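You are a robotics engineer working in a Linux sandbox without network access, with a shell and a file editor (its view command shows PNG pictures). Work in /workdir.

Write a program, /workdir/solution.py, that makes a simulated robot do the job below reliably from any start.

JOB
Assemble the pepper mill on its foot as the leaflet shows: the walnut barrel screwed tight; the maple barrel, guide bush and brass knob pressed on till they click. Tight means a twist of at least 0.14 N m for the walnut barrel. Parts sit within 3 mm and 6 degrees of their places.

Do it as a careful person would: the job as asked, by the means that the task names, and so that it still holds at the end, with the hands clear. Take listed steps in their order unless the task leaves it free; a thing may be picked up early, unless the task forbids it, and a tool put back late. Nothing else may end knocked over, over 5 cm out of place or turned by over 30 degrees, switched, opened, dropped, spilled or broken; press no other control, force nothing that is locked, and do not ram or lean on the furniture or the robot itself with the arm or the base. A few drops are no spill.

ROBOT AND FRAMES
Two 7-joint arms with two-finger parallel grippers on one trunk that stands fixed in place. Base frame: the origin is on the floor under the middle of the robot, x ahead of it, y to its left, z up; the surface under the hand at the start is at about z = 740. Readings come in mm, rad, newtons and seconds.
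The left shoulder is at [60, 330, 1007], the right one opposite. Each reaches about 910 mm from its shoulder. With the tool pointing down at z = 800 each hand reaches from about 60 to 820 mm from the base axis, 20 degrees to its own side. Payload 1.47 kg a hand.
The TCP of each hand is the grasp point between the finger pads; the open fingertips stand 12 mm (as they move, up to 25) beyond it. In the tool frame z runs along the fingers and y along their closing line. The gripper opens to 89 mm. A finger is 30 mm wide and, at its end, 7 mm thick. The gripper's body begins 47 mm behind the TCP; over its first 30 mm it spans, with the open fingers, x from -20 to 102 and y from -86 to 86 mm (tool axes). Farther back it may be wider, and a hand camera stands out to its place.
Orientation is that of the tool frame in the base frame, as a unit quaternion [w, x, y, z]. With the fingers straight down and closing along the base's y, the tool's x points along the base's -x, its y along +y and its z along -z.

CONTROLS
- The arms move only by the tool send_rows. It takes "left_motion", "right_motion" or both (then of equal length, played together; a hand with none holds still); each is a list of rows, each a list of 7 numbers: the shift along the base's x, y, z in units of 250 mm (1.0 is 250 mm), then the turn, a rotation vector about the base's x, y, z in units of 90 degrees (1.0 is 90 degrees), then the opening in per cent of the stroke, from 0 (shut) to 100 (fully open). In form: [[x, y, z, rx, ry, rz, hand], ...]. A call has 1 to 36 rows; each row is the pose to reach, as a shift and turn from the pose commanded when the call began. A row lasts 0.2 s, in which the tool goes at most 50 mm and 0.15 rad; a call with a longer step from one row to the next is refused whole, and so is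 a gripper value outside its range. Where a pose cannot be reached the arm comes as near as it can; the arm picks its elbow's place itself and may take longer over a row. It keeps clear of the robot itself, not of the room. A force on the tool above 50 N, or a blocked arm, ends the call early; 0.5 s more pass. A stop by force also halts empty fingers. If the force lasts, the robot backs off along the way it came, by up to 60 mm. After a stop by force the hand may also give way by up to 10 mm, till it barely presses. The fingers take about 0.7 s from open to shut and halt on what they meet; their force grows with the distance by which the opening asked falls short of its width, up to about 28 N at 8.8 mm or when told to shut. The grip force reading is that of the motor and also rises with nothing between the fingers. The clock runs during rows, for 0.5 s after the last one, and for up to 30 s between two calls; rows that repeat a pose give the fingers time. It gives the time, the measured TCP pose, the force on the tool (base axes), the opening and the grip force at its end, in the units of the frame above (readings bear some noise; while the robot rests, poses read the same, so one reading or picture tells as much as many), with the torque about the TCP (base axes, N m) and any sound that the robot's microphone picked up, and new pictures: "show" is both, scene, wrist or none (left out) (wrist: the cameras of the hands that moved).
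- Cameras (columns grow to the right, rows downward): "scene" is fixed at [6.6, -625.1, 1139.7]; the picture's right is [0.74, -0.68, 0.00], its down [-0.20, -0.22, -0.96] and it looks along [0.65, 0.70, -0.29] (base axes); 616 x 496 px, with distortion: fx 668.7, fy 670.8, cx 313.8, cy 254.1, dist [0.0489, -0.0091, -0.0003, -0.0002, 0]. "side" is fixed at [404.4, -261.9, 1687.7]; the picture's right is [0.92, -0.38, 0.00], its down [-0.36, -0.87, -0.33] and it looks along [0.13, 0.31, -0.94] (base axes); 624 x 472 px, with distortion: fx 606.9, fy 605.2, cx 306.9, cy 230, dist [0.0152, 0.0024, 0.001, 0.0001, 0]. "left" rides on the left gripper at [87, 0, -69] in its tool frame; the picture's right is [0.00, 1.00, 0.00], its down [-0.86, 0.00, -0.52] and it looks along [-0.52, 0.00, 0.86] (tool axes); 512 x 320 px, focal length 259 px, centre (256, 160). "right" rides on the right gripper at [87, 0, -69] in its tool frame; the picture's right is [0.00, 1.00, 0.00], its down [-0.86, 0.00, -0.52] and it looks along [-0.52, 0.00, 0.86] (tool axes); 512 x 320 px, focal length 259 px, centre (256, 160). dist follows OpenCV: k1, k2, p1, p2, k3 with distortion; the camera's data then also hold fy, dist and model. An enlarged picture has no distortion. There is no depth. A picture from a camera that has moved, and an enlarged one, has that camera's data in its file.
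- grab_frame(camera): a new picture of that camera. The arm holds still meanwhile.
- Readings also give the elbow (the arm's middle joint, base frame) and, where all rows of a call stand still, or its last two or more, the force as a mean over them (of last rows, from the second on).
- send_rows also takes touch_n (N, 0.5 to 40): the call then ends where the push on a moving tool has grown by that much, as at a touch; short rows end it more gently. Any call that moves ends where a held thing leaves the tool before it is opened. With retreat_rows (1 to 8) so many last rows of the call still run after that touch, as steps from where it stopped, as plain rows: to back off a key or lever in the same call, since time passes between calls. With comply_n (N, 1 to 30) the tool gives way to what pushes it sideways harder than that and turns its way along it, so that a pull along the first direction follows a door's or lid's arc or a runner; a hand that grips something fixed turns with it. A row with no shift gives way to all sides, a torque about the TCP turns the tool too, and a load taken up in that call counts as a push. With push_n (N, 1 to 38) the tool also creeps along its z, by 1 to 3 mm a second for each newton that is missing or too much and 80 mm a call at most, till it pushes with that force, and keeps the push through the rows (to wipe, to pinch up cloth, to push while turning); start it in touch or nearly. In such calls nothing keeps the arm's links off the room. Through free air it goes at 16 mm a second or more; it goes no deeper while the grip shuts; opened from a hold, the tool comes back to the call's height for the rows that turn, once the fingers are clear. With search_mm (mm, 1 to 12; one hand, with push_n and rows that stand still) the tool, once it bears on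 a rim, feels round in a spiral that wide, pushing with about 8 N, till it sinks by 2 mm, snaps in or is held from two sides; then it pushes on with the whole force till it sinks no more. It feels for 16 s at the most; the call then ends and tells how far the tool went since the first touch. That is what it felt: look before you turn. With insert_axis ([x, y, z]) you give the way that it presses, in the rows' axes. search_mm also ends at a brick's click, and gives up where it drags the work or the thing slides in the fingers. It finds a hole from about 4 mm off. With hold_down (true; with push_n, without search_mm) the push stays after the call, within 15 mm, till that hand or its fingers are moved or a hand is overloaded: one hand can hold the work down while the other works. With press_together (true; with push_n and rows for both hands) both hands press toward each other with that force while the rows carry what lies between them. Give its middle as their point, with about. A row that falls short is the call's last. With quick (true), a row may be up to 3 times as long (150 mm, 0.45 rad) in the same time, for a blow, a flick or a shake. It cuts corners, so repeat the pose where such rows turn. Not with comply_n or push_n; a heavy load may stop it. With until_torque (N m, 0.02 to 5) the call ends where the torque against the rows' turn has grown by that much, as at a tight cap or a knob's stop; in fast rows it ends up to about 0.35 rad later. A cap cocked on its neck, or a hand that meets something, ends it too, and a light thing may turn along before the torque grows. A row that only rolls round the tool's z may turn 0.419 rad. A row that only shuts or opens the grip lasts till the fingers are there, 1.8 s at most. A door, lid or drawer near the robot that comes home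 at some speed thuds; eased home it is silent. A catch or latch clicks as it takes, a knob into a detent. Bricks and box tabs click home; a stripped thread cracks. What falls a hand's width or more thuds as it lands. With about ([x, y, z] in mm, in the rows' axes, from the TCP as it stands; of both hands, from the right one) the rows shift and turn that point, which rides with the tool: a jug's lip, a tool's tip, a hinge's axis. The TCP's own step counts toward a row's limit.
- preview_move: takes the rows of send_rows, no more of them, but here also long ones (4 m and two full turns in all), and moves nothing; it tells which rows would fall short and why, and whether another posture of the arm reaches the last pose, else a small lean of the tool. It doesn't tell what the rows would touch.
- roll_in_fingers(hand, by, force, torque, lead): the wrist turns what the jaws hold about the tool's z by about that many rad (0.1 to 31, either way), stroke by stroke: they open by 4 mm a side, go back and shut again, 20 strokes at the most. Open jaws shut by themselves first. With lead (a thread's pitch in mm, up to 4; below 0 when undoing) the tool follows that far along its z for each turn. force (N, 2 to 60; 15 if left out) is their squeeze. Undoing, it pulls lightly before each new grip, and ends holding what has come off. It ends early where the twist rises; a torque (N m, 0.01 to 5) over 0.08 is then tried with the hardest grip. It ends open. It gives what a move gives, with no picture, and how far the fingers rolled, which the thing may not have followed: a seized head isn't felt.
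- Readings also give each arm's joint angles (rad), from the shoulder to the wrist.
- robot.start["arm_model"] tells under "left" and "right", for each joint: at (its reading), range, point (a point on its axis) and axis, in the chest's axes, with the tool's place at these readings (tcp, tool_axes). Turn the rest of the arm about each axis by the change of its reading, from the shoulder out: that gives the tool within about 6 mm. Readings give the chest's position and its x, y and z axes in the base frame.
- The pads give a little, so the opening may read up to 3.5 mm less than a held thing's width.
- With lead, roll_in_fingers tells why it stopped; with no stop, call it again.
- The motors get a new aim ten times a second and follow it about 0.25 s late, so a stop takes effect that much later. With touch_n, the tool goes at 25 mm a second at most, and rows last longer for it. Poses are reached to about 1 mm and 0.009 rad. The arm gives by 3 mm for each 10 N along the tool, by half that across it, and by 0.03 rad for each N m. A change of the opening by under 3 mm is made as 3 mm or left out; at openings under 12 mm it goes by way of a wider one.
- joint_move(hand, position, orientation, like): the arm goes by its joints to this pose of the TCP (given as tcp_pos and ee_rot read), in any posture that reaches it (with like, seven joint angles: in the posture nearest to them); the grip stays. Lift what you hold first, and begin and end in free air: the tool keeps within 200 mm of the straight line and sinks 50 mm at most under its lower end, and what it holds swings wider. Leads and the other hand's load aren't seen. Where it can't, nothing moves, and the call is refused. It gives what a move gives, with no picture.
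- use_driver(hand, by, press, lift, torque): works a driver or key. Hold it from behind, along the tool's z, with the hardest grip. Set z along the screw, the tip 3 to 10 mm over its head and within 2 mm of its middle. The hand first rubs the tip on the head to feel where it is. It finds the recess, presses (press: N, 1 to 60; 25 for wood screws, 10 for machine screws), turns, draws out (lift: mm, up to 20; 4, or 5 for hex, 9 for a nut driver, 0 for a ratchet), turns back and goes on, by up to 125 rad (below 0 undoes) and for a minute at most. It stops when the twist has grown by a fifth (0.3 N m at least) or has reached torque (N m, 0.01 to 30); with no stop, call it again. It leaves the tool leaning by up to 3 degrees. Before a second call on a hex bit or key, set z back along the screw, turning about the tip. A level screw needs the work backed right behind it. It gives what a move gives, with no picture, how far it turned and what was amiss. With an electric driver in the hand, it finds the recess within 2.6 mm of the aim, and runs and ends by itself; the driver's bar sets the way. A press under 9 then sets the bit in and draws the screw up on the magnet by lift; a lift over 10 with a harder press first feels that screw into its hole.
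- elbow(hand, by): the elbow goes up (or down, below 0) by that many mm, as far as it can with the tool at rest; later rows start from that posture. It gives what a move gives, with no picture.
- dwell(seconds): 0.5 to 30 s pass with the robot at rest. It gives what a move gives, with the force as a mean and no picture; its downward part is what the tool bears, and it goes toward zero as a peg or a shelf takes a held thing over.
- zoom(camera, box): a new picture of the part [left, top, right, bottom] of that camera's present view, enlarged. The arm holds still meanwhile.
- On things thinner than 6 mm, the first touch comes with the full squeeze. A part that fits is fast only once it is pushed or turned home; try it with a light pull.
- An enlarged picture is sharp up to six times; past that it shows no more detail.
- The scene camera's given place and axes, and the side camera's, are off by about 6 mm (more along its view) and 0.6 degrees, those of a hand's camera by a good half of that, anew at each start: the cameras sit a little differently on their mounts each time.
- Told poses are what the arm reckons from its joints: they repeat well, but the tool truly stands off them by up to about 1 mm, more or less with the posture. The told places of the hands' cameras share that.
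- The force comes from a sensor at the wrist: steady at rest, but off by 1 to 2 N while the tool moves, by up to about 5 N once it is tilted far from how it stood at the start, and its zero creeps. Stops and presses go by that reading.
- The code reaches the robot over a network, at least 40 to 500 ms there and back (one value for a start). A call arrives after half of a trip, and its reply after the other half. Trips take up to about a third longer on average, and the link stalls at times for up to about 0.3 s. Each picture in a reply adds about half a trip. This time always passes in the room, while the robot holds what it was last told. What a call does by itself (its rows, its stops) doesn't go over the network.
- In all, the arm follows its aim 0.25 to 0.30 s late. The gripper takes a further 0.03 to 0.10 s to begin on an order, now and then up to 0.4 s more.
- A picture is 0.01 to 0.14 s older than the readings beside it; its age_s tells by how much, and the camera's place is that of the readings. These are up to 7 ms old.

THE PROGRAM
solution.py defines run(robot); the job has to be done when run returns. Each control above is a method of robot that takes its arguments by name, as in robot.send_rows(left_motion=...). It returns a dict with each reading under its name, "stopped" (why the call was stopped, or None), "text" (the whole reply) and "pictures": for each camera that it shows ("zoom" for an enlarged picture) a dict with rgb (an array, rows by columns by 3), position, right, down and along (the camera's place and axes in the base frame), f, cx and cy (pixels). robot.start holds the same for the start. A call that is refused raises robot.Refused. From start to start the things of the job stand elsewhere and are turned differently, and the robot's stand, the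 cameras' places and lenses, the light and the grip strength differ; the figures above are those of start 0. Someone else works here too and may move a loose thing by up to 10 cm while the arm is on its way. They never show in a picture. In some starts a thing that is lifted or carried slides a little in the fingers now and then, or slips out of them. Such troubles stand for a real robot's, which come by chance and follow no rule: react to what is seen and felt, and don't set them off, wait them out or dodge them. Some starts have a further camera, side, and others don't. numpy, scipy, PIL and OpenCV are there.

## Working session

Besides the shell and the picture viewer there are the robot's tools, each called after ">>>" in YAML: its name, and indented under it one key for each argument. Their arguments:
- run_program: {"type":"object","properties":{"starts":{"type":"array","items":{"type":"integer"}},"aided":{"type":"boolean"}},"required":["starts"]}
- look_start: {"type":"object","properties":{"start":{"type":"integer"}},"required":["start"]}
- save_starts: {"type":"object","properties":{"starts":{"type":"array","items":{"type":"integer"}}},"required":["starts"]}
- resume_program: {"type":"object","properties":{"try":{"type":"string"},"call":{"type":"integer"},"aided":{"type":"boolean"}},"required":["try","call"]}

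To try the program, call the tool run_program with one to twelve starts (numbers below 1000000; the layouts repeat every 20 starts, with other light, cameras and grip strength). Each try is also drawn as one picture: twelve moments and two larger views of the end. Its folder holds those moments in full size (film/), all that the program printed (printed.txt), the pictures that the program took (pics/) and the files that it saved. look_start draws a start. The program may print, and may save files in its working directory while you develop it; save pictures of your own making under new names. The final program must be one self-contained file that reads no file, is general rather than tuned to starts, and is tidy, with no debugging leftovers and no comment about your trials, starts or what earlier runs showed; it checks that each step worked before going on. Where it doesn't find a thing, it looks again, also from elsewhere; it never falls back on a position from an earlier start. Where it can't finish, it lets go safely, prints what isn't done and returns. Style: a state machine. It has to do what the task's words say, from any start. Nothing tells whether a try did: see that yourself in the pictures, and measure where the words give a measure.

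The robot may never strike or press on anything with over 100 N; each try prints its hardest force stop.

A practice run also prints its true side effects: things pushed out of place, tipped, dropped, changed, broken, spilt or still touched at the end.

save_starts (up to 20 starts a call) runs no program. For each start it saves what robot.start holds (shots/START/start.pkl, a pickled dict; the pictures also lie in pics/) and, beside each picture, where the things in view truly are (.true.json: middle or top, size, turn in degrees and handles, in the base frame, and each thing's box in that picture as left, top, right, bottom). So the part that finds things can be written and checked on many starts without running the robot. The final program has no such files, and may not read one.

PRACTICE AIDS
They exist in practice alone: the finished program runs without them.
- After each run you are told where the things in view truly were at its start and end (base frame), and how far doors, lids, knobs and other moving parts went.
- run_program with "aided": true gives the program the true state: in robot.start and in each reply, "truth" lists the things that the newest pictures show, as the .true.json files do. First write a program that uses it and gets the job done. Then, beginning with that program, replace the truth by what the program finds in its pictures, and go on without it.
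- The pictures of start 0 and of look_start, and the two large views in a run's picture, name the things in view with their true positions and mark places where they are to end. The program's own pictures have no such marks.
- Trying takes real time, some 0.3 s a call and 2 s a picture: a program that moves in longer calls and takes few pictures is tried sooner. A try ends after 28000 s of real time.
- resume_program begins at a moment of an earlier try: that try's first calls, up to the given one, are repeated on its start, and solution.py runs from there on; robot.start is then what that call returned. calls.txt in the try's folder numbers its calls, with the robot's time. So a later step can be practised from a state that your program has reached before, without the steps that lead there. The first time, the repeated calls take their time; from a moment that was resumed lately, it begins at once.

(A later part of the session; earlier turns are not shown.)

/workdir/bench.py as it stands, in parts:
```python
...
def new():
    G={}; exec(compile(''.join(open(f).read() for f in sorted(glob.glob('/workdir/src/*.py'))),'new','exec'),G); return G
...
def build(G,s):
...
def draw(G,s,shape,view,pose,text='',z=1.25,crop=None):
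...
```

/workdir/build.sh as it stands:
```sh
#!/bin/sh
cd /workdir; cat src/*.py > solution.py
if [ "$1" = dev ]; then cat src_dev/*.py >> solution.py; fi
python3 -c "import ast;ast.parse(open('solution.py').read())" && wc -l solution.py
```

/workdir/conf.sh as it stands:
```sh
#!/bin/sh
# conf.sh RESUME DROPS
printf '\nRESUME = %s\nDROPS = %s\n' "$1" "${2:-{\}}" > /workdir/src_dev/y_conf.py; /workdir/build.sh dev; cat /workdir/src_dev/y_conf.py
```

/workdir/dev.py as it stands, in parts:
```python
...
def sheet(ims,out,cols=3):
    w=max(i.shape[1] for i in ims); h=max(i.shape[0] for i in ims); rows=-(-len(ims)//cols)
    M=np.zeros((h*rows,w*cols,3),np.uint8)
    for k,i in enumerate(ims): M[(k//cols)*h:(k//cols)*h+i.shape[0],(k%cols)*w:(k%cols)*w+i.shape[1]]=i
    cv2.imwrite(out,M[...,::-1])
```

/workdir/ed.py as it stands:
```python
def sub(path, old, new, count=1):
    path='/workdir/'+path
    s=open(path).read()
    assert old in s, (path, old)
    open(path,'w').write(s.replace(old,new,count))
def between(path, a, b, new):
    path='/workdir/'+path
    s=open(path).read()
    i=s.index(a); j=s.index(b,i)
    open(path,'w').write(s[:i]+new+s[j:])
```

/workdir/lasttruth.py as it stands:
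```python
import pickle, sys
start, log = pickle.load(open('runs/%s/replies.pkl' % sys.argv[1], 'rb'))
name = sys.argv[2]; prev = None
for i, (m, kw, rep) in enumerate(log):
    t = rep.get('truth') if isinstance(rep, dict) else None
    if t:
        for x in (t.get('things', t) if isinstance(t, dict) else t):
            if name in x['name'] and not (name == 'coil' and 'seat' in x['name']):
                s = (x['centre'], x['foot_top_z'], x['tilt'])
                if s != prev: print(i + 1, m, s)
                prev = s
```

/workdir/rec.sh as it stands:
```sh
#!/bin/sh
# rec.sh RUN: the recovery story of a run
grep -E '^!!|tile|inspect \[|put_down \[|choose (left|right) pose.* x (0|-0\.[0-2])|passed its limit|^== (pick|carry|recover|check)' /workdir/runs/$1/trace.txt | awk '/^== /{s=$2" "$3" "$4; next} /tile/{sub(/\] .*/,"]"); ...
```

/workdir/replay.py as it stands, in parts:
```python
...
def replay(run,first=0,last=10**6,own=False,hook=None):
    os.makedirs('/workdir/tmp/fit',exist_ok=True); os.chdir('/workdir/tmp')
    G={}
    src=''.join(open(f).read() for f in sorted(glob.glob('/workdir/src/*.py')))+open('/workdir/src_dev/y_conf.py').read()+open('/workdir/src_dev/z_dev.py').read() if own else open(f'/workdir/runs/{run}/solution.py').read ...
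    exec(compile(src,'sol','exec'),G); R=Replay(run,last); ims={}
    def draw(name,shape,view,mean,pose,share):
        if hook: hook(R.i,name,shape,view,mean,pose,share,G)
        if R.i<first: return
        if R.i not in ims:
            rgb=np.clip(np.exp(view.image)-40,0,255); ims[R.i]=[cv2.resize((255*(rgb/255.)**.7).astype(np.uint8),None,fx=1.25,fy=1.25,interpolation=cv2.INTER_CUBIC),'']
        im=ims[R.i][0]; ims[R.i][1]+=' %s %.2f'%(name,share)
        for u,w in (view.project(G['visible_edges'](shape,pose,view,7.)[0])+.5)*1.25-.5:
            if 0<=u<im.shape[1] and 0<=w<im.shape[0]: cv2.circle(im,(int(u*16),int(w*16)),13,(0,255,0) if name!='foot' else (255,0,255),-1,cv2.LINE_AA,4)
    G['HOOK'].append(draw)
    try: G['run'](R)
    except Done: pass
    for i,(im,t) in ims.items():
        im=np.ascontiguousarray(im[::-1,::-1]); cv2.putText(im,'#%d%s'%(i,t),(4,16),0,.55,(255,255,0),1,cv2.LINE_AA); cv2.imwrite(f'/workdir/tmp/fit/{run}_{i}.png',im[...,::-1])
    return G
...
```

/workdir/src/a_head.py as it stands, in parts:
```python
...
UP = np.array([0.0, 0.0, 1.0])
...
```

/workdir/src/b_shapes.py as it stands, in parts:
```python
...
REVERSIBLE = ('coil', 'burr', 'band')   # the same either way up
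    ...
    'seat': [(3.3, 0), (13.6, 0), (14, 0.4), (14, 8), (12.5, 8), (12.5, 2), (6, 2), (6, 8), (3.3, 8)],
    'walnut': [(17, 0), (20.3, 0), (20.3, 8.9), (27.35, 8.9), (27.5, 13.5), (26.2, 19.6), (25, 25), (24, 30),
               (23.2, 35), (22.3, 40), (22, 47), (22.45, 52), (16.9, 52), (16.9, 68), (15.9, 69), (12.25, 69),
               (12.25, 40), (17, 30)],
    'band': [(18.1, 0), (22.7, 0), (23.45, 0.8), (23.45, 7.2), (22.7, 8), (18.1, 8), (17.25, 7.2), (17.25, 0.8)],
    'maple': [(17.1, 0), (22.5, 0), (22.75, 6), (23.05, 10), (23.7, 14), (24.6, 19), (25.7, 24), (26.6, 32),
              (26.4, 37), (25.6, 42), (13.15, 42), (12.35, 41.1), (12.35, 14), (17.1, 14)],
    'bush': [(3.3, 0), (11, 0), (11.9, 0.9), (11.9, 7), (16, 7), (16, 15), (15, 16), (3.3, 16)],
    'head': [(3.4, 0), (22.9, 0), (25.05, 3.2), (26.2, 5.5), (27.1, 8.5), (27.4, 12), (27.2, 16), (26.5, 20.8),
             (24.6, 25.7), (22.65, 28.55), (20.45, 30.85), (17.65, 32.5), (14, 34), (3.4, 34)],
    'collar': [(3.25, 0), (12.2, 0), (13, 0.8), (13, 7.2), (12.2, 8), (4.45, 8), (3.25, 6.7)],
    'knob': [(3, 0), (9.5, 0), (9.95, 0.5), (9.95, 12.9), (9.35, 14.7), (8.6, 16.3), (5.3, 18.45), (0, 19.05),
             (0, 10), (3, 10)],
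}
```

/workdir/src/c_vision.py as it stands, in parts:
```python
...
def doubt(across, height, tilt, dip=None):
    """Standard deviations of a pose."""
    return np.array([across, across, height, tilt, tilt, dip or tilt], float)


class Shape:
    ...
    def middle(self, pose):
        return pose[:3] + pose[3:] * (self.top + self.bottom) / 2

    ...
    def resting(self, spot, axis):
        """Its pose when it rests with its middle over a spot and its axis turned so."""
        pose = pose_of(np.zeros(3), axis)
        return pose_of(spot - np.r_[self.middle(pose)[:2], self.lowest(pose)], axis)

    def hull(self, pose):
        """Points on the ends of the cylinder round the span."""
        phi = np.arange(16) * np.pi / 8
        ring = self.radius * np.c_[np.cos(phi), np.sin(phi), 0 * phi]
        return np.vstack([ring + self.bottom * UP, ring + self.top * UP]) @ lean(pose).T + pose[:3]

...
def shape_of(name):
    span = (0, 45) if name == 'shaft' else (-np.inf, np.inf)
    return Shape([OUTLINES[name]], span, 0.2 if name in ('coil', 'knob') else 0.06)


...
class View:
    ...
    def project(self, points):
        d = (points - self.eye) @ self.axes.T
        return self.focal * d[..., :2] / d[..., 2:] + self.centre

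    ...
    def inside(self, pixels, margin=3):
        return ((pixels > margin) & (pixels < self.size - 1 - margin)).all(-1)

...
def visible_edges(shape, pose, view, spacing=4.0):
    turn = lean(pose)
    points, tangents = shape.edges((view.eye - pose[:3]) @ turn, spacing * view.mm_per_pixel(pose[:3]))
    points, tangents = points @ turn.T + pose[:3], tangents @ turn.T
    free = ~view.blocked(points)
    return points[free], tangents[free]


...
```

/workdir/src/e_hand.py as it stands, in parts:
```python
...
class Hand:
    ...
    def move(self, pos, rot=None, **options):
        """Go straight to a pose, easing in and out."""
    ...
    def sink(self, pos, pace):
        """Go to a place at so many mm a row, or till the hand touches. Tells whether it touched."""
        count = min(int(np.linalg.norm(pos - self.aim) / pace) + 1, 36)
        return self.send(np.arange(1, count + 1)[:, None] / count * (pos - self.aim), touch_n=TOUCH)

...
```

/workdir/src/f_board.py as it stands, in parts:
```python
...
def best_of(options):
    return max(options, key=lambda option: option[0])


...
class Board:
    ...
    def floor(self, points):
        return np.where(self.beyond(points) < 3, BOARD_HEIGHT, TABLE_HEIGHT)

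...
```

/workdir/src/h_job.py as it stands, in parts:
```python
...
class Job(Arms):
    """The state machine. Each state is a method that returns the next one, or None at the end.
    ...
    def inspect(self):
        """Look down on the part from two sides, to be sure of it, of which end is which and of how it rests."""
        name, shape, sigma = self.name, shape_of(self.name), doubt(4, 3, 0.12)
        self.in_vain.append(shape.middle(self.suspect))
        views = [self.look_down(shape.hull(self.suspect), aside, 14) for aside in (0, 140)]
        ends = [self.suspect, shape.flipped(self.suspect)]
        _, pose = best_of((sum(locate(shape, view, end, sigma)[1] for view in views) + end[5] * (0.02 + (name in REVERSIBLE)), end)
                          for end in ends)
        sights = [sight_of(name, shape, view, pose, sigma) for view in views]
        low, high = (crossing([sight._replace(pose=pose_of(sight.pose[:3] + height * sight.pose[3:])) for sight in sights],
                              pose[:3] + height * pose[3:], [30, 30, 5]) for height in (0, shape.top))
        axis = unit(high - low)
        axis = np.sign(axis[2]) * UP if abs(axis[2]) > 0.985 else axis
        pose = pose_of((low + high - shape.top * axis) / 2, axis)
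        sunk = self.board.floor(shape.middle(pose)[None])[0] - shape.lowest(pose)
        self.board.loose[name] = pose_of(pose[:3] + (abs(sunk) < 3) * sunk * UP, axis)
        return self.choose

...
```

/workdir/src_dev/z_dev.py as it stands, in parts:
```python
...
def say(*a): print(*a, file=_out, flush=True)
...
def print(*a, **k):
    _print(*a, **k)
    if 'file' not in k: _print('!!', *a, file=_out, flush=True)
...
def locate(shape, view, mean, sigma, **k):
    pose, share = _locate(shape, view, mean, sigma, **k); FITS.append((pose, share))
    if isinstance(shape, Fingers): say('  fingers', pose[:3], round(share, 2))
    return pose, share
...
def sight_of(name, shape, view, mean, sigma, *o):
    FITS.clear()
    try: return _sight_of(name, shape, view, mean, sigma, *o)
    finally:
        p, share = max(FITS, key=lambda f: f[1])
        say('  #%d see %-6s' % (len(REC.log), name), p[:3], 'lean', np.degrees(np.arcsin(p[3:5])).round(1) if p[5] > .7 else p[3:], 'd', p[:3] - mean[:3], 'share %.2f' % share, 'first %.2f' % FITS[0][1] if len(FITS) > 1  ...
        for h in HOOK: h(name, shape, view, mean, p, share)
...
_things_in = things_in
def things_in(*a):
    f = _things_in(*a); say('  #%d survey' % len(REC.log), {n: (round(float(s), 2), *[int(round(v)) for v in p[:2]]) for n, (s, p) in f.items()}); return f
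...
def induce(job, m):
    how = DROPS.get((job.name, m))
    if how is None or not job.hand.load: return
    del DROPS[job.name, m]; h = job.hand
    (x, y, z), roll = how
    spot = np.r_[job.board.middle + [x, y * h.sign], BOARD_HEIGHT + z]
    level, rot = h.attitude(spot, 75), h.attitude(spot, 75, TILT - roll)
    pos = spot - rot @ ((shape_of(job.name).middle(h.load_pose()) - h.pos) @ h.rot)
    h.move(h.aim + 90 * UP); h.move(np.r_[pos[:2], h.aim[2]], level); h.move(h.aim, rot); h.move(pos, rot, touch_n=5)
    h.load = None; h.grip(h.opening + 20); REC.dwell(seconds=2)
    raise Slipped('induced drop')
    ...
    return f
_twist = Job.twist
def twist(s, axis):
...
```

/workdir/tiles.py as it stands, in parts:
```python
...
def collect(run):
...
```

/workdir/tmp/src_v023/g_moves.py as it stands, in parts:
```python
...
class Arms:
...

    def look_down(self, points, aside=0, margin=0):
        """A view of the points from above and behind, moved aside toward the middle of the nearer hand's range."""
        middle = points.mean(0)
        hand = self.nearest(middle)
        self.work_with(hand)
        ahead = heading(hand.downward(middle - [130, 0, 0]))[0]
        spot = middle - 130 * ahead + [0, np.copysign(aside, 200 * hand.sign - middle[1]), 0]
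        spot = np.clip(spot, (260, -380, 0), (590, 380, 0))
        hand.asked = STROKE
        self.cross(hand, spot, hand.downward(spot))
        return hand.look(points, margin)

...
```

View /workdir/tmp/s.png

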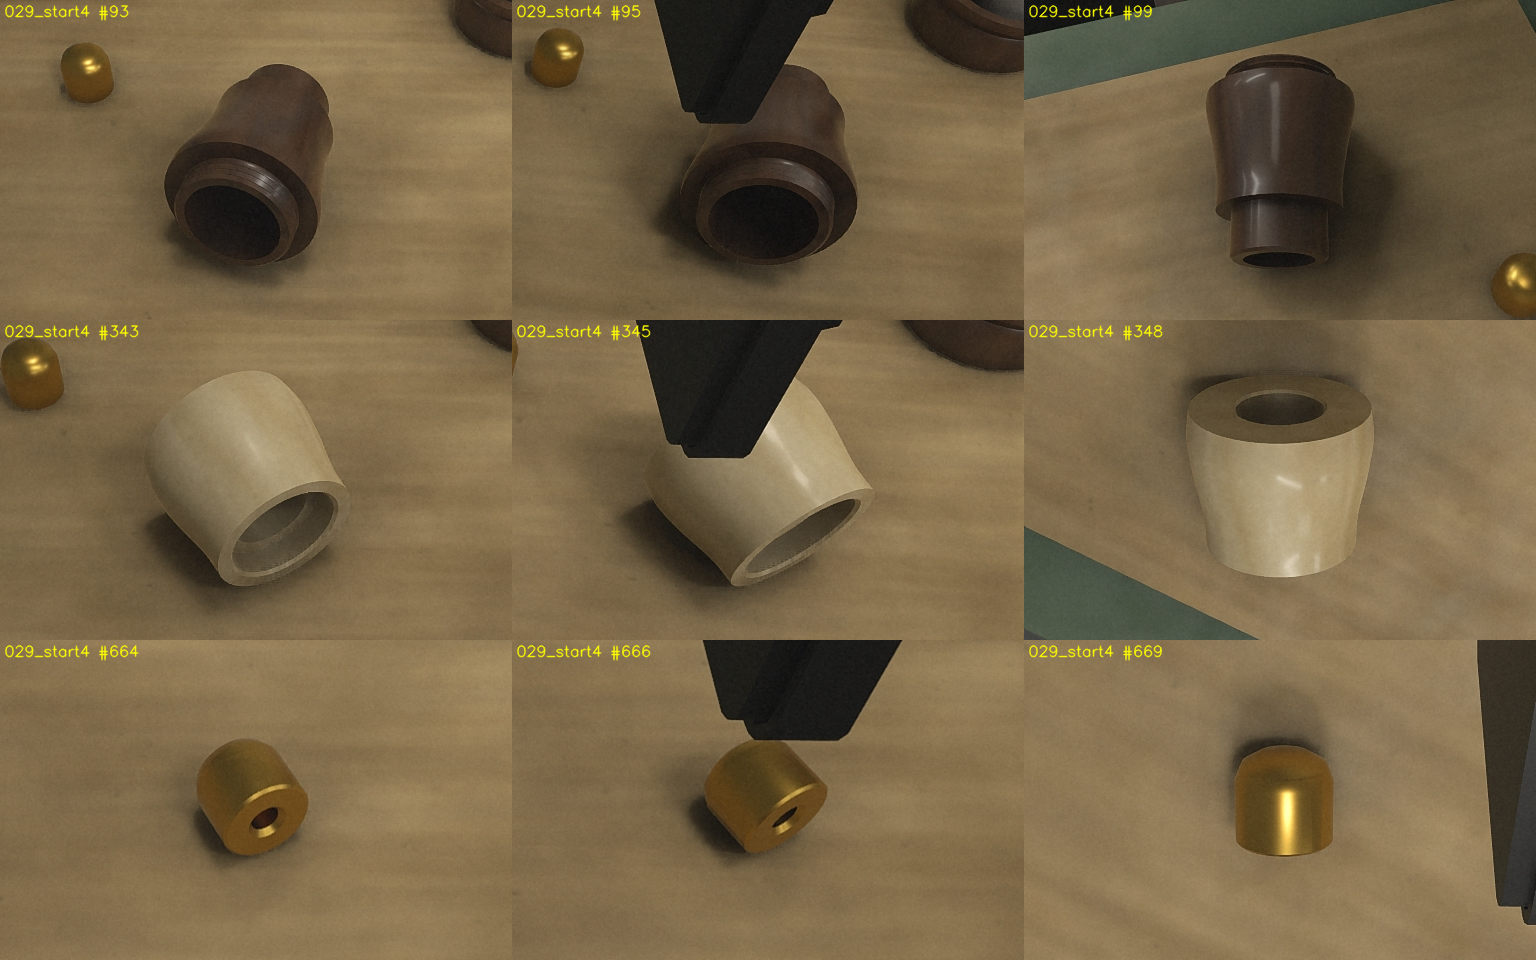

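```bash
cd /workdir && python3 - <<'E'
from ed import *
sub('src/b_shapes.py',"""    'head': [(3.4, 0), (22.9, 0),""","""    'head': [(17.3, 0), (22.9, 0),""")
sub('src/b_shapes.py',"""(14, 34), (3.4, 34)],""","""(14, 34), (3.4, 34), (3.4, 12), (5.3, 10),
             (16.3, 10), (16.3, 1)],""")
sub('src/b_shapes.py',"""    'knob': [(3, 0), (9.5, 0), (9.95, 0.5),""","""    'knob': [(4.2, 0), (9.3, 0), (9.95, 0.7),""")
sub('src/b_shapes.py',"""(0, 10), (3, 10)],""","""(0, 10), (3, 10), (3, 1.2)],""")
sub('src/g_moves.py','''    def look_down(self, points, aside=0, margin=0):
        """A view of the points from above and behind, moved aside toward the middle of the nearer hand's range."""
''','''    def look_down(self, points, behind=130, aside=0, margin=0):
        """A view of the points from above, behind, and aside toward the middle of the nearer hand's range."""
''')
sub('src/g_moves.py','spot = middle - 130 * ahead','spot = middle - behind * ahead')
between('src/h_job.py','''        name, shape, sigma = self.name, shape_of(self.name), doubt(4, 3, 0.12)''','''        low, high = (crossing''','''        name, shape, middle = self.name, shape_of(self.name), shape_of(self.name).middle(self.suspect)
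        self.in_vain.append(middle)
        views = [self.look_down(shape.hull(self.suspect), *stand, 14) for stand in ((130, 0), (40, 120))]
        spot, lying = np.r_[middle[:2], self.board.floor(middle[None])], abs(self.suspect[5]) < 0.7
        axes = [UP] + [-UP] * (name not in REVERSIBLE) + [self.suspect[3:], -self.suspect[3:]] * lying
        _, pose = best_of((sum(evidence(shape, view, pose) for view in views), pose)
                          for pose in (shape.resting(spot, axis) for axis in axes))
        sights = [sight_of(name, shape, view, pose, doubt(4, 3, 0.12)) for view in views]
''')
sub('src/d_survey.py','def things_in(','''def evidence(shape, view, guess):
    """How much a view speaks for a shape resting near a pose: matching edges count for it, missing ones against."""
    sigma = doubt(4, 1.5, 0.02) if abs(guess[5]) > 0.7 else doubt(4, 2, 0.15, 0.08)
    pose, share = locate(shape, view, guess, sigma)
    return (share - 0.006 * (((pose - guess) / sigma) ** 2).sum() - 0.5) * len(visible_edges(shape, pose, view)[0])


def things_in(''')
sub('src_dev/z_dev.py','h.move(pos, rot, touch_n=5)','h.sink(pos, 4)')
sub('src_dev/z_dev.py','_twist = Job.twist','''_evidence = evidence
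def evidence(shape, view, guess):
    e = _evidence(shape, view, guess); say('     evidence', guess[3:], '%.0f' % e, FITS[-1][0][:3], '%.2f' % FITS[-1][1]); return e
_twist = Job.twist''')
E
timeout 500 python3 tiles.py 030_start4 & timeout 500 python3 tiles.py 029_start4; wait
cat > t9.py <<'E'
"""t9.py RUN calls...: evidence of each attitude in inspect views, drawn"""
import sys,numpy as np,cv2
from tiles import collect
from bench import new,build,draw
from dev import sheet
np.set_printoptions(precision=1,suppress=True,linewidth=200)
G=new(); ims=[]; UP=G['UP']
for a in sys.argv[1:]:
  run,_,calls=a.partition(':'); calls=[int(c) for c in calls.split(',') if c]
  for s in collect(run):
    if s['state']!='inspect' or (calls and s['i'] not in calls) or s['true']['centre'][2]<700 or s['name']=='shaft': continue
    shape,v=build(G,s); c=np.array(s['true']['centre']); spot=np.r_[c[:2],754]; t=s['true']['tilt']
    if not v.inside(v.project(c),40): continue
    axes=[UP,-UP]
    if 45<t<135:
        ax=max(G['ways_to_rest']('x')[2:20],key=lambda x:max(G['locate'](shape,v,shape.resting(spot,k*x),G['doubt'](3,1.5,.1,.08),False)[1] for k in (1,-1))); axes+=[ax,-ax]
    e=[G['evidence'](shape,v,shape.resting(spot,x)) for x in axes]; k=int(np.argmax(e))
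    p,share=G['locate'](shape,v,shape.resting(spot,axes[k]),G['doubt'](4,3,.12))
    print(run,s['i'],s['name'],'tilt',t,np.array(e),'share %.2f'%share,shape.middle(p)-c)
    if calls: s2=dict(s); ims.append(draw(G,s2,shape,v,p,'%.2f'%share,z=1.5,crop=520))
if ims: sheet(ims,'/workdir/tmp/s.png',3)
E
python3 t9.py 028_start4 > tmp/o1.txt & python3 t9.py 030_start4:396,398,23,25,320 029_start4:93,343,664; wait; cat tmp/o1.txt
```

```text
029_start4 33
030_start4 86
030_start4 23 seat tilt 0 [180.5  69.7] share 0.94 [-0.5 -1.2  0.7]
030_start4 25 seat tilt 0 [174.5  66.4] share 0.91 [-0.4 -1.8  0.7]
030_start4 320 bush tilt 0 [103.8 -53.6] share 0.81 [-0.9 -1.2  0.6]
030_start4 396 head tilt 180 [11.2 66.1] share 0.62 [-0.1 -0.8 -0.6]
030_start4 398 head tilt 180 [ 5.4 26.7] share 0.64 [-1.  -0.6  1.5]
029_start4 93 walnut tilt 97 [-115.5 -160.2  -85.5  -14.3] share 0.48 [0.1 0.1 5.4]
029_start4 343 maple tilt 85 [-106.2 -123.1   -0.2  -73.5] share 0.50 [-1.2 -1.2  0.1]
029_start4 664 knob tilt 90 [ 11.3 -40.3  84.2  17.6] share 0.85 [-0.9 -0.2  1.4]
028_start4 179 burr tilt 90 [-113.9 -124.5  183.8  179.4] share 0.87 [-1.3  0.   1.6]
028_start4 181 burr tilt 90 [-28.2 -29.4 144.1 138.2] share 0.90 [-1.3 -0.3  1.3]
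028_start4 213 burr tilt 180 [189.9 201.1] share 0.87 [-1.8 -0.2  2. ]
028_start4 215 burr tilt 180 [140.3 148.4] share 0.88 [-1.5 -0.4  2.4]
028_start4 276 seat tilt 0 [186.7  67.8] share 0.95 [-1.   0.1  0.6]
028_start4 278 seat tilt 0 [180.6  69.7] share 0.94 [-1.  -1.   0.5]
028_start4 339 walnut tilt 0 [ 146.8 -108.2] share 0.88 [-1.5 -0.3  2.1]
028_start4 341 walnut tilt 0 [ 81.7 -72.6] share 0.87 [-1.5 -0.8  1.9]
028_start4 486 band tilt 0 [263.1 267.6] share 0.87 [-0.8 -0.2  1.4]
028_start4 488 band tilt 0 [211.5 216.6] share 0.86 [-0.6 -0.1  1.5]
028_start4 548 maple tilt 0 [ 143.4 -101. ] share 0.87 [-1.  -0.3  1.5]
028_start4 550 maple tilt 0 [ 93.9 -55.8] share 0.89 [-0.7 -0.1  1.2]
028_start4 632 bush tilt 0 [106. -48.] share 0.82 [-1.8 -0.3  1.9]
028_start4 634 bush tilt 0 [ 96.3 -28.1] share 0.85 [-1.4 -0.6  1.4]
028_start4 715 head tilt 0 [ 76.3 -64.4] share 0.90 [-2.  -0.7  1.6]
028_start4 717 head tilt 0 [ 56.4 -36. ] share 0.80 [-1.7  0.1  1.1]
028_start4 785 collar tilt 0 [105.4  83.4] share 0.85 [-1.  -0.7  0.7]
028_start4 787 collar tilt 0 [112.6  87.6] share 0.88 [-1.2 -0.9  1.3]
028_start4 847 knob tilt 0 [47.7 -4.4] share 0.95 [-0.7 -0.2  1.1]
028_start4 849 knob tilt 0 [ 48.7 -14.6] share 0.97 [-0.7 -0.6  1.5]
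```

View /workdir/tmp/s.png

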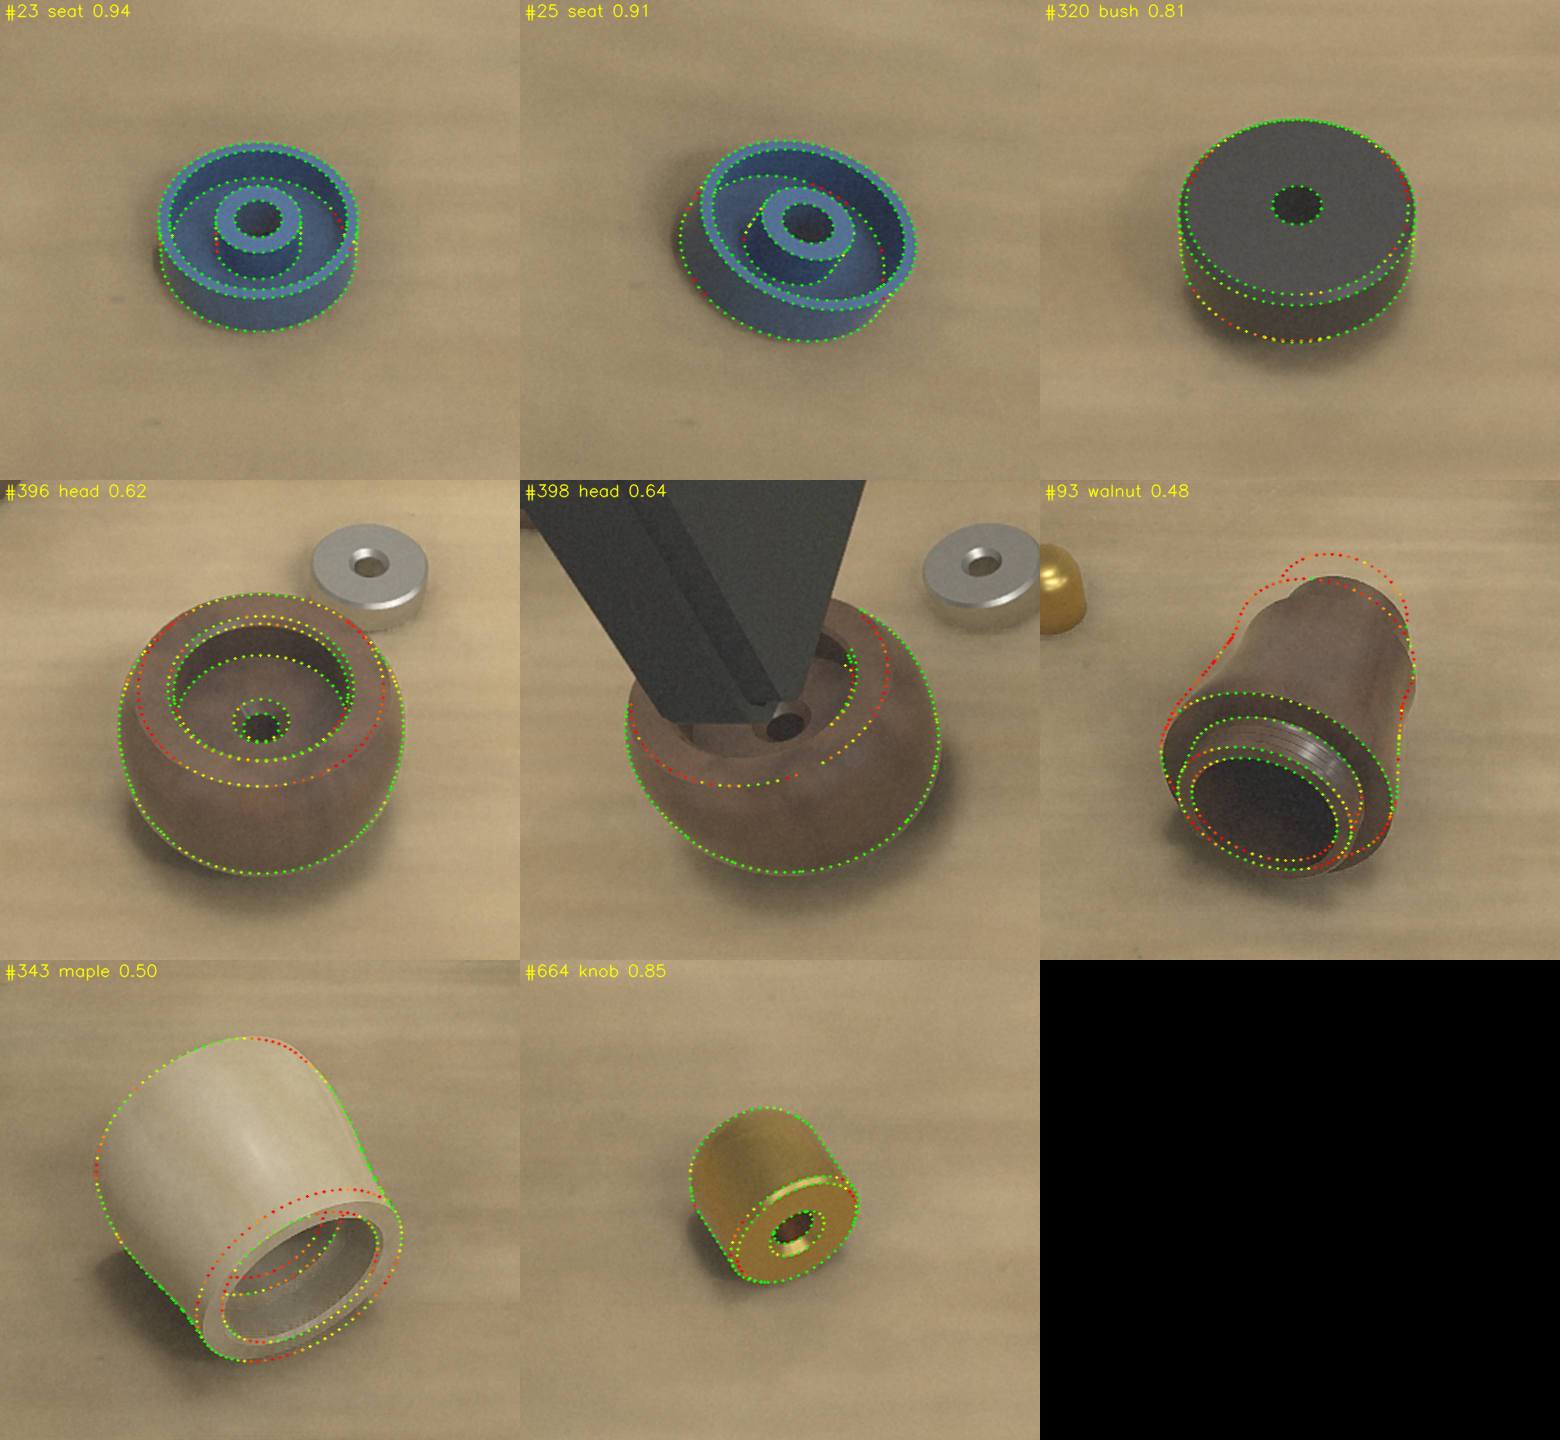

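```bash
cd /workdir && cat > tune.py <<'E'
"""coordinate descent on some outline points"""
import sys,numpy as np
from tiles import collect
from bench import new,build,draw
from dev import sheet
G=new(); UP=G['UP']
def tune(name,make,x0,items,axis):
    V=[]
    for run,i in items:
        s=[s for s in collect(run) if s['i']==i][0]; shape,v=build(G,s); c=np.array(s['true']['centre'])
        p=G['locate'](shape,v,shape.resting(np.r_[c[:2],754],np.array(axis)),G['doubt'](3,2,.04))[0]; V.append([s,v,p])
    def score(x,keep=False):
        sh=G['Shape']([make(*x)]); t=0
        for q in V:
            p,share=G['refine'](sh,q[1],q[2],q[2],G['doubt'](3,3,.05),(3,2,2)); t+=share
            if keep:q[2]=p
        return t/len(V)
    x=np.array(x0,float); best=score(x,True); b0=best
    for rnd,steps in enumerate([(-3,-2,-1,-.5,.5,1,2,3),(-.6,-.3,.3,.6),(-.15,.15)]):
        for k in range(len(x)):
            for y in [x+d*np.eye(len(x))[k] for d in steps if abs(d)<.3*abs(x[k])+.3]:
                s=score(y)
                if s>best+.002: best,xb=s,y; x=y
            score(x,True)
    print(name,x.round(2),'%.2f -> %.2f'%(b0,best))
    return [draw(G,q[0],G['Shape']([make(*x)]),q[1],q[2],z=1.5,crop=520) for q in V[:1]]
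O=G['OUTLINES']
if __name__=='__main__':
  ims=tune('head',lambda R,r,c,d,h,hd:[(r+c,0),(R,0)]+O['head'][2:13]+[(3.4,d+hd),(h,d),(r,d),(r,c)],[22.9,16.3,1,10,5.3,2],[('030_start4',396),('030_start4',398),('030_start4',418)],-UP)
  ims+=tune('maple',lambda r,c,d,r2,e:[(r+c,0)]+O['maple'][1:12]+[(12.35,d+e),(r2,d),(r,d),(r,c)],[17.1,.8,17,13.3,1],[('029_start4',343),('029_start4',345)],[.87,.48,.09])
  ims+=tune('walnut',lambda r,R,c:[(r,0),(R-c,0),(R,c),(R,8.9)]+O['walnut'][3:-1]+[(r,30)],[17,20.3,.8],[('029_start4',93),('029_start4',95)],[.95,-.27,-.12])
  sheet(ims,'/workdir/tmp/s.png',3)
E
python3 tune.py
```

```text
head [23.9  16.3   1.    9.2   5.45  2.3 ] 0.63 -> 0.81
maple [17.1   0.95 20.   13.3   1.  ] 0.73 -> 0.76
walnut [16.8  21.1   1.15] 0.66 -> 0.80new:77: RuntimeWarning: invalid value encountered in divide
```

View /workdir/tmp/s.png

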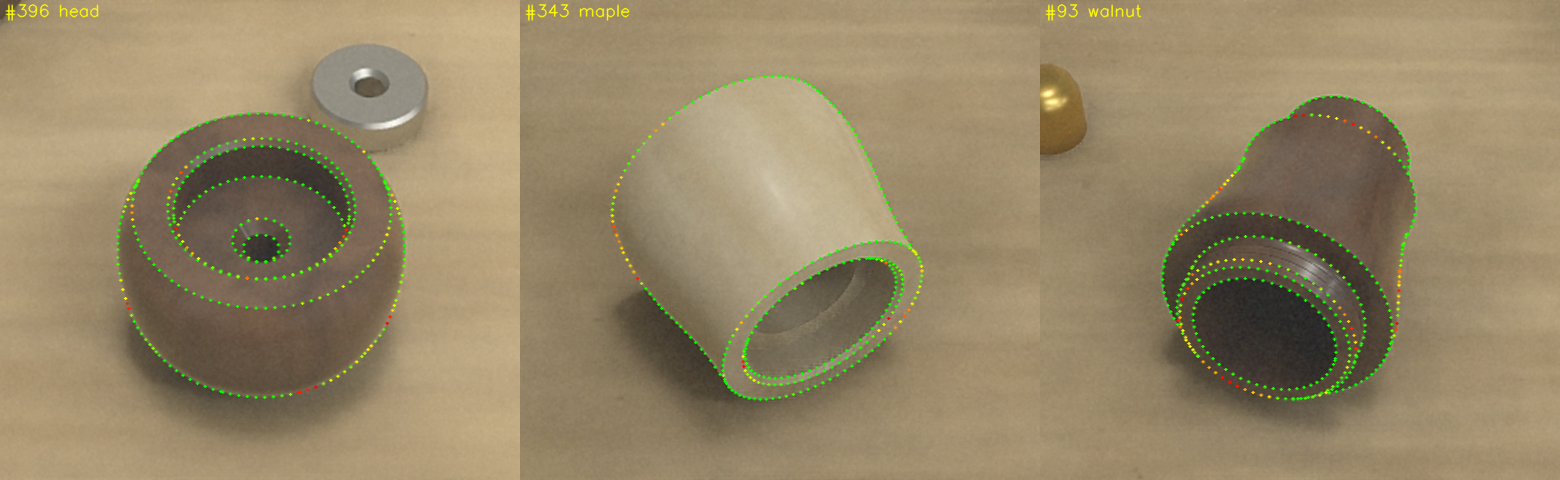

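```bash
cd /workdir && python3 - <<'E'
from ed import *
sub('src/b_shapes.py',"(17.3, 0), (22.9, 0),","(17.3, 0), (23.7, 0),")
sub('src/b_shapes.py',"(3.4, 12), (5.3, 10),\n             (16.3, 10), (16.3, 1)]","(3.4, 11.5), (5.45, 9.2),\n             (16.3, 9.2), (16.3, 1)]")
sub('src/b_shapes.py',"[(17, 0), (20.3, 0), (20.3, 8.9),","[(16.8, 0), (20, 0), (21, 1.1), (21, 8.9),")
sub('src/b_shapes.py',"(12.25, 40), (17, 30)]","(12.25, 40), (16.8, 30)]")
sub('src/b_shapes.py',"'maple': [(17.1, 0),","'maple': [(18.05, 0),")
sub('src/b_shapes.py',"(12.35, 14), (17.1, 14)]","(12.35, 10), (17.1, 10), (17.1, 0.95)]")
from tune import *
tune('maple',lambda d,r2,e:O['maple'][:12]+[(12.35,30),(r2,29),(r2,d+e),(r2+.01,d),(17.1,d),(17.1,.95)],[10,14.5,1],[('029_start4',343),('029_start4',345)],[.87,.48,.09])
E
cat > cmpo.py <<'E'
"""cmpo.py RUN: shares with the run's outlines vs the present ones"""
import sys,collections,numpy as np
from replay import replay
from bench import new
N=new(); D=collections.defaultdict(list)
def hook(i,name,shape,view,mean,pose,share,G):
    if name in sys.argv[2:] and G['OUTLINES'][name]!=N['OUTLINES'][name] and shape.bottom==0:
        sg=G['doubt'](2,2,.03); a,sa=G['_locate'](shape,view,pose,sg); b,sb=G['_locate'](N['shape_of'](name),view,pose,sg)
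        D[name].append('%.2f>%.2f/%.2f'%(sa,sb,np.linalg.norm((a-b)[:3])))
replay(sys.argv[1],10**6,hook=hook)
for k,v in D.items(): print(k,*v)
E
python3 cmpo.py 025_start0 head walnut maple knob burr > tmp/o1.txt & python3 cmpo.py 025_start2 head walnut maple knob burr; wait; cat tmp/o1.txt
```

```text
maple [ 9.  12.5  1. ] 0.84 -> 0.86
calls 464 robot time 905.4
burr 0.83>0.83/0.00 0.84>0.84/0.00 0.78>0.78/0.00 0.72>0.72/0.00 0.81>0.81/0.00
walnut 0.82>0.82/0.18 0.85>0.84/0.23 0.79>0.80/0.26 0.75>0.75/0.15 0.88>0.88/0.00 0.82>0.82/0.00
maple 0.78>0.78/0.00 0.81>0.81/0.00 0.85>0.85/0.00 0.71>0.71/0.00 0.83>0.83/0.00 0.81>0.81/0.00
head 0.90>0.82/1.36 0.76>0.85/0.27 0.77>0.78/0.43 0.80>0.76/0.83 0.82>0.83/0.25
knob 0.86>0.88/0.77 0.92>0.91/0.40 0.88>0.85/0.21 0.87>0.82/0.19 0.89>0.89/0.34 0.91>0.94/0.51
calls 490 robot time 897.9
burr 0.87>0.87/0.08 0.87>0.87/0.00 0.86>0.86/0.00 0.76>0.76/0.00 0.76>0.76/0.00 0.87>0.87/0.00
walnut 0.81>0.81/0.17 0.80>0.80/0.16 0.80>0.79/0.16 0.70>0.70/0.01 0.85>0.85/0.00 0.77>0.77/0.00
maple 0.82>0.82/0.00 0.83>0.83/0.00 0.84>0.84/0.00 0.83>0.83/0.00 0.90>0.90/0.00 0.88>0.88/0.00
head 0.88>0.79/1.46 0.77>0.87/0.32 0.66>0.74/0.22 0.88>0.83/0.71 0.87>0.83/0.38 0.79>0.76/0.11
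knob 0.87>0.88/1.02 0.87>0.85/0.45 0.82>0.80/0.19 0.82>0.78/0.48 0.81>0.80/0.18 0.85>0.84/0.43
```

```bash
cd /workdir && python3 - <<'E'
from ed import *
sub('src/b_shapes.py',"(23.7, 0),","(23.4, 0),")
sub('src/b_shapes.py',"(9.3, 0), (9.95, 0.7)","(9.5, 0), (9.95, 0.5)")
sub('src/b_shapes.py',"(12.35, 10), (17.1, 10),","(12.35, 9), (17.1, 9),")
E
./conf.sh "('028_start4', 254, 0)" "{('seat','carry'):((-70,80,62),125), ('bush','carry'):((-70,80,62),125), ('head','carry'):((-70,80,62),125), ('collar','carry'):((-70,80,62),125), ('maple','carry'):((-70,80,62),125), ('knob','carry'):((-70,80,62),125)}" >/dev/null
```

```text
(no output)
```

>>> resume_program:
  try: "028_start4"
  call: 254
  aided: true

```text
start 4: the program ran to its end; ended at 582 s after 20 calls; force stops 0; side effects: none; picture: runs/031_start4/film.png
truly, at the start (base frame, mm): mill foot middle [510.0, 5.0, 766.0], turned -90.0 degrees; grinder shaft middle [560.0, 100.0, 830.0], turned -90.0 degrees; coil spring middle [385.0, 95.0, 761.0], turned -90.0 degrees; ring burr middle [385.0, 185.0, 765.0], turned -90.0 degrees; blue spring seat middle [475.0, 105.0, 758.0], turned -90.0 degrees; purple band middle [385.0, -95.0, 758.0], turned -90.0 degrees; domed mill head middle [490.0, -190.0, 771.0], turned -90.0 degrees; steel collar middle [465.0, -100.0, 758.0], turned -90.0 degrees; walnut barrel middle [555.0, -100.0, 788.0], turned -90.0 degrees; maple barrel middle [555.0, 190.0, 775.0], turned -90.0 degrees; guide bush middle [385.0, -185.0, 762.0], turned -90.0 degrees; brass knob middle [465.0, 190.0, 763.0], turned -90.0 degrees; assembly board middle [470.0, 5.0, 747.0], turned -90.0 degrees; yellow cloth middle [495.0, 460.0, 762.0], its own corners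 [[438.0, 520.0, 741.0], [389.0, 419.0, 744.0], [574.0, 459.0, 741.0], [538.0, 572.0, 741.0]], 24% lying open
truly, at the end (base frame, mm): mill foot middle [510.0, 5.0, 766.0], turned -90.0 degrees; grinder shaft middle [510.0, 4.0, 838.0], turned -93.0 degrees; coil spring middle [510.0, 4.0, 783.0], turned -92.0 degrees; ring burr middle [510.0, 4.0, 773.0], turned 5.0 degrees; blue spring seat middle [412.0, 113.0, 758.0], turned -28.0 degrees; purple band middle [385.0, -95.0, 758.0], turned -90.0 degrees; domed mill head middle [490.0, -190.0, 771.0], turned -90.0 degrees; steel collar middle [465.0, -100.0, 758.0], turned -90.0 degrees; walnut barrel middle [555.0, -100.0, 788.0], turned -90.0 degrees; maple barrel middle [555.0, 190.0, 775.0], turned -90.0 degrees; guide bush middle [385.0, -185.0, 762.0], turned -90.0 degrees; brass knob middle [465.0, 190.0, 763.0], turned -90.0 degrees; yellow cloth middle [495.0, 460.0, 762.0], its own corners [[438.0, 520.0, 741.0], [389.0, 419.0, 744.0], [574.0, 459.0, 741.0], [538.0, 572.0, 741.0]], 24% lying open; assembly board middle [470.0, 5.0, 747.0], turned -90.0 degrees
Setback: induced drop
Traceback (most recent call last):
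  File "solution.py", line 1663, in run
    job = _U(io.BytesIO(b)).load(); job.__dict__.setdefault("proof", SURE); job.run(getattr(job, m))
                                                                            ~~~~~~~^^^^^^^^^^^^^^^^^
  File "solution.py", line 1095, in run
    state = state() if self.tries <= MOST_TRIES else self.give_up()
            ~~~~~^^
  File "solution.py", line 1625, in g
    r = f(self, *a, **k)
  File "solution.py", line 1221, in inspect
    axes = [UP] + [-UP] * (name not in REVERSIBLE) + [self.suspect[3:], -self.suspect[3:]] * lying
                                                     ~~~~~~~~~~~~~~~~~~~~~~~~~~~~~~~~~~~~~~^~~~~~~
TypeError: can't multiply sequence by non-int of type 'numpy.bool'

calls 20 robot time 581.7
```

```bash
cd /workdir && ./rec.sh 031_start4 | grep -vE 'tile( 0\.[0-5].*)?$' | head -70; for p in seat bush head collar maple knob; do python3 lasttruth.py 031_start4 $p | tail -1; done
```

```text
carry seat #0 > !! Setback: induced drop
 #16 tile 1.21 [411.5 112.16 761.87 0. 0. -1. ]
recover seat #6 > !! Traceback (most recent call last):
recover seat #6 > !! calls 20 robot time 581.7
5 send_rows ([412.0, 113.0, 758.0], [754.0, 762.0], 180)
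1 send_rows ([385.0, -185.0, 762.0], [754.0, 770.0], 0)
1 send_rows ([490.0, -190.0, 771.0], [754.0, 788.0], 0)
1 send_rows ([465.0, -100.0, 758.0], [754.0, 762.0], 0)
1 send_rows ([555.0, 190.0, 775.0], [754.0, 796.0], 0)
1 send_rows ([465.0, 190.0, 763.0], [754.0, 773.0], 0)
```

```bash
cd /workdir && python3 - <<'E'
from ed import *
sub('src/h_job.py','''        spot, lying = np.r_[middle[:2], self.board.floor(middle[None])], abs(self.suspect[5]) < 0.7
        axes = [UP] + [-UP] * (name not in REVERSIBLE) + [self.suspect[3:], -self.suspect[3:]] * lying
''','''        spot, axes = np.r_[middle[:2], self.board.floor(middle[None])], [UP] if name in REVERSIBLE else [UP, -UP]
        if abs(self.suspect[5]) < 0.7:
            axes += [self.suspect[3:], -self.suspect[3:]]
''')
E
./build.sh dev
```

```text
1669 solution.py
```

>>> resume_program:
  try: "028_start4"
  call: 254
  aided: true

```text
start 4: the program ran to its end; ended at 2049 s after 723 calls; force stops 0; side effects: mill head on the floor; picture: runs/032_start4/film.png
truly, at the start (base frame, mm): mill foot middle [510.0, 5.0, 766.0], turned -90.0 degrees; grinder shaft middle [560.0, 100.0, 830.0], turned -90.0 degrees; coil spring middle [385.0, 95.0, 761.0], turned -90.0 degrees; ring burr middle [385.0, 185.0, 765.0], turned -90.0 degrees; blue spring seat middle [475.0, 105.0, 758.0], turned -90.0 degrees; purple band middle [385.0, -95.0, 758.0], turned -90.0 degrees; domed mill head middle [490.0, -190.0, 771.0], turned -90.0 degrees; steel collar middle [465.0, -100.0, 758.0], turned -90.0 degrees; walnut barrel middle [555.0, -100.0, 788.0], turned -90.0 degrees; maple barrel middle [555.0, 190.0, 775.0], turned -90.0 degrees; guide bush middle [385.0, -185.0, 762.0],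 turned -90.0 degrees; brass knob middle [465.0, 190.0, 763.0], turned -90.0 degrees; assembly board middle [470.0, 5.0, 747.0], turned -90.0 degrees; yellow cloth middle [495.0, 460.0, 762.0], its own corners [[438.0, 520.0, 741.0], [389.0, 419.0, 744.0], [574.0, 459.0, 741.0], [538.0, 572.0, 741.0]], 24% lying open
truly, at the end (base frame, mm): mill foot middle [510.0, 4.0, 766.0], turned -90.0 degrees; grinder shaft middle [510.0, 3.0, 838.0], turned -93.0 degrees; coil spring middle [510.0, 3.0, 783.0], turned -92.0 degrees; ring burr middle [511.0, 3.0, 773.0], turned 4.0 degrees; blue spring seat middle [510.0, 3.0, 794.0], turned -97.0 degrees; purple band middle [510.0, 4.0, 825.0], turned -90.0 degrees; domed mill head middle [263.0, -25.0, 23.0], turned 40.0 degrees; steel collar middle [465.0, -100.0, 758.0], turned -90.0 degrees; walnut barrel middle [510.0, 4.0, 804.0], turned -85.0 degrees; maple barrel middle [510.0, 4.0, 850.0], turned -89.0 degrees; guide bush middle [510.0, 4.0, 872.0], turned -135.0 degrees; brass knob middle [465.0, 190.0, 763.0], turned -90.0 degrees; yellow cloth middle [495.0, 460.0, 762.0], its own corners [[438.0, 520.0, 741.0], [389.0, 419.0, 744.0], [574.0, 459.0, 741.0], [538.0, 572.0, 741.0]], 24% lying open; assembly board middle [470.0, 5.0, 747.0], turned -90.0 degrees
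Setback: induced drop
Setback: induced drop
Setback: the maple barrel is not where it should be
Setback: induced drop
Setback: induced drop
The domed head is not on the board or near it
Setback: the domed head is not where it should be
The domed head is not on the board or near it
Setback: the domed head is not where it should be
The domed head is not on the board or near it
Not done: domed head, steel collar, brass knob
calls 723 robot time 2048.7
```

```bash
cd /workdir && ./rec.sh 032_start4 | grep -vE 'tile( 0\.[0-5].*)?$' | head -70; for p in seat bush head collar maple knob; do python3 lasttruth.py 032_start4 $p | tail -1; done
```

```text
carry seat #0 > !! Setback: induced drop
 #16 tile 1.20 [411.32 112.16 762.1 0. 0. -1. ]
 #20 inspect [410.45 112.12 762. -0. -0. -1. ]
 #35 put_down [379.24 103.1 768. -0.43 -0.9 0. ] turn 88 x 0.80
 #44 tile 1.09 [382.64 102.26 767.28 -0.43 -0.9 -0. ]
 #48 inspect [380.99 102.16 768. -0.43 -0.9 0. ]
 #48 choose left pose [380.99 102.16 768. -0.43 -0.9 0. ] pick turn 280 x 0.87 mill turn 315
 #65 put_down [377.5 99.5 754. 0. 0. 1. ] turn 274 x -0.50
 #78 tile 1.14 [378.47 100.05 753.95 0. -0. 1. ]
 #82 inspect [377.28 99.94 754. 0. 0. 1. ]
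carry maple #265 > !! Setback: induced drop
 #281 tile 0.69 [372.15 71.5 780.55 0.77 0.64 0.05]
 #291 tile 0.70 [469.81 244.15 781.39 0. -1. 0. ]
 #299 tile 0.67 [348.98 245.18 780.33 -0. -1. 0.04]
 #309 tile 0.62 [ 678.07 -112.03 765.93 -0.25 -0.97 -0.01]
 #315 tile 0.67 [ 438.88 -195.27 781.08 -0. -1. -0.04]
 #317 tile 0.66 [ 340.26 -238.76 780.21 -0. 1. 0.1 ]
 #319 tile 0.65 [ 444.48 -193.78 782.15 -0. -1. 0.01]
recover maple #271 > !! Setback: the maple barrel is not where it should be
 #334 tile 0.69 [371.74 71.41 780.56 0.77 0.64 0.04]
 #345 tile 0.72 [470.26 243.97 782.1 0. -1. 0. ]
 #353 tile 0.66 [349.13 245.19 779.54 -0. -1. 0.04]
 #361 tile 0.63 [538.6 242.99 781.66 0. -1. -0.03]
 #364 tile 0.61 [ 677.49 -112.28 766.39 -0.25 -0.97 -0.01]
 #370 tile 0.66 [ 436.93 -237.32 780.52 0. 1. 0.04]
 #372 tile 0.65 [ 357.23 -196.7 781.77 -0. -1. -0.1 ]
 #374 tile 0.66 [ 541.63 -193.87 777.63 -0. -1. 0.01]
 #381 inspect [374.31 71.62 777.67 0.75 0.65 0.09]
 #381 choose left pose [374.31 71.62 777.67 0.75 0.65 0.09] pick turn 80 x 0.87 mill turn 45
 #396 put_down [407.5 129.5 754. 0. 0. 1. ] turn 74 x -0.42
 #407 tile 0.89 [408.41 129.93 754.84 0. 0. 1. ]
 #411 inspect [407.82 129.79 754. 0. 0. 1. ]
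carry bush #472 > !! Setback: induced drop
 #488 tile 1.16 [367.15 -52.18 754.11 -0. 0. 1. ]
 #493 inspect [367.07 -52.05 754. 0. 0. 1. ]
carry head #550 > !! Setback: induced drop
 #566 tile 1.15 [411.61 -93.62 758.27 0. -0. 1. ]
 #570 inspect [408.2 -93.42 788. -0. -0. -1. ]
 #585 put_down [ 389.42 -122.63 781.4 -0.7 0.71 0. ] turn 71 x 0.79
 #596 tile 1.08 [340.72 -85.08 759.59 0. -0. 1. ]
 #600 inspect [339.8 -85.38 788. -0. -0. -1. ]
 #615 put_down [ 388.59 -153.38 781.4 -0.65 0.76 -0. ] turn 71 x 0.80
pick head #600 > !! The domed head is not on the board or near it
check head #651 > !! Setback: the domed head is not where it should be
recover head #652 > !! The domed head is not on the board or near it
check head #688 > !! Setback: the domed head is not where it should be
recover head #689 > !! The domed head is not on the board or near it
recover head #689 > !! Not done: domed head, steel collar, brass knob
recover head #689 > !! calls 723 robot time 2048.7
132 send_rows ([510.0, 3.0, 794.0], [790.0, 798.0], 0)
533 send_rows ([510.0, 4.0, 872.0], [864.0, 880.0], 0)
616 send_rows ([263.0, -25.0, 23.0], [-14.0, 59.0], 132)
1 send_rows ([465.0, -100.0, 758.0], [754.0, 762.0], 0)
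528 send_rows ([510.0, 4.0, 850.0], [829.0, 871.0], 0)
1 send_rows ([465.0, 190.0, 763.0], [754.0, 773.0], 0)
```

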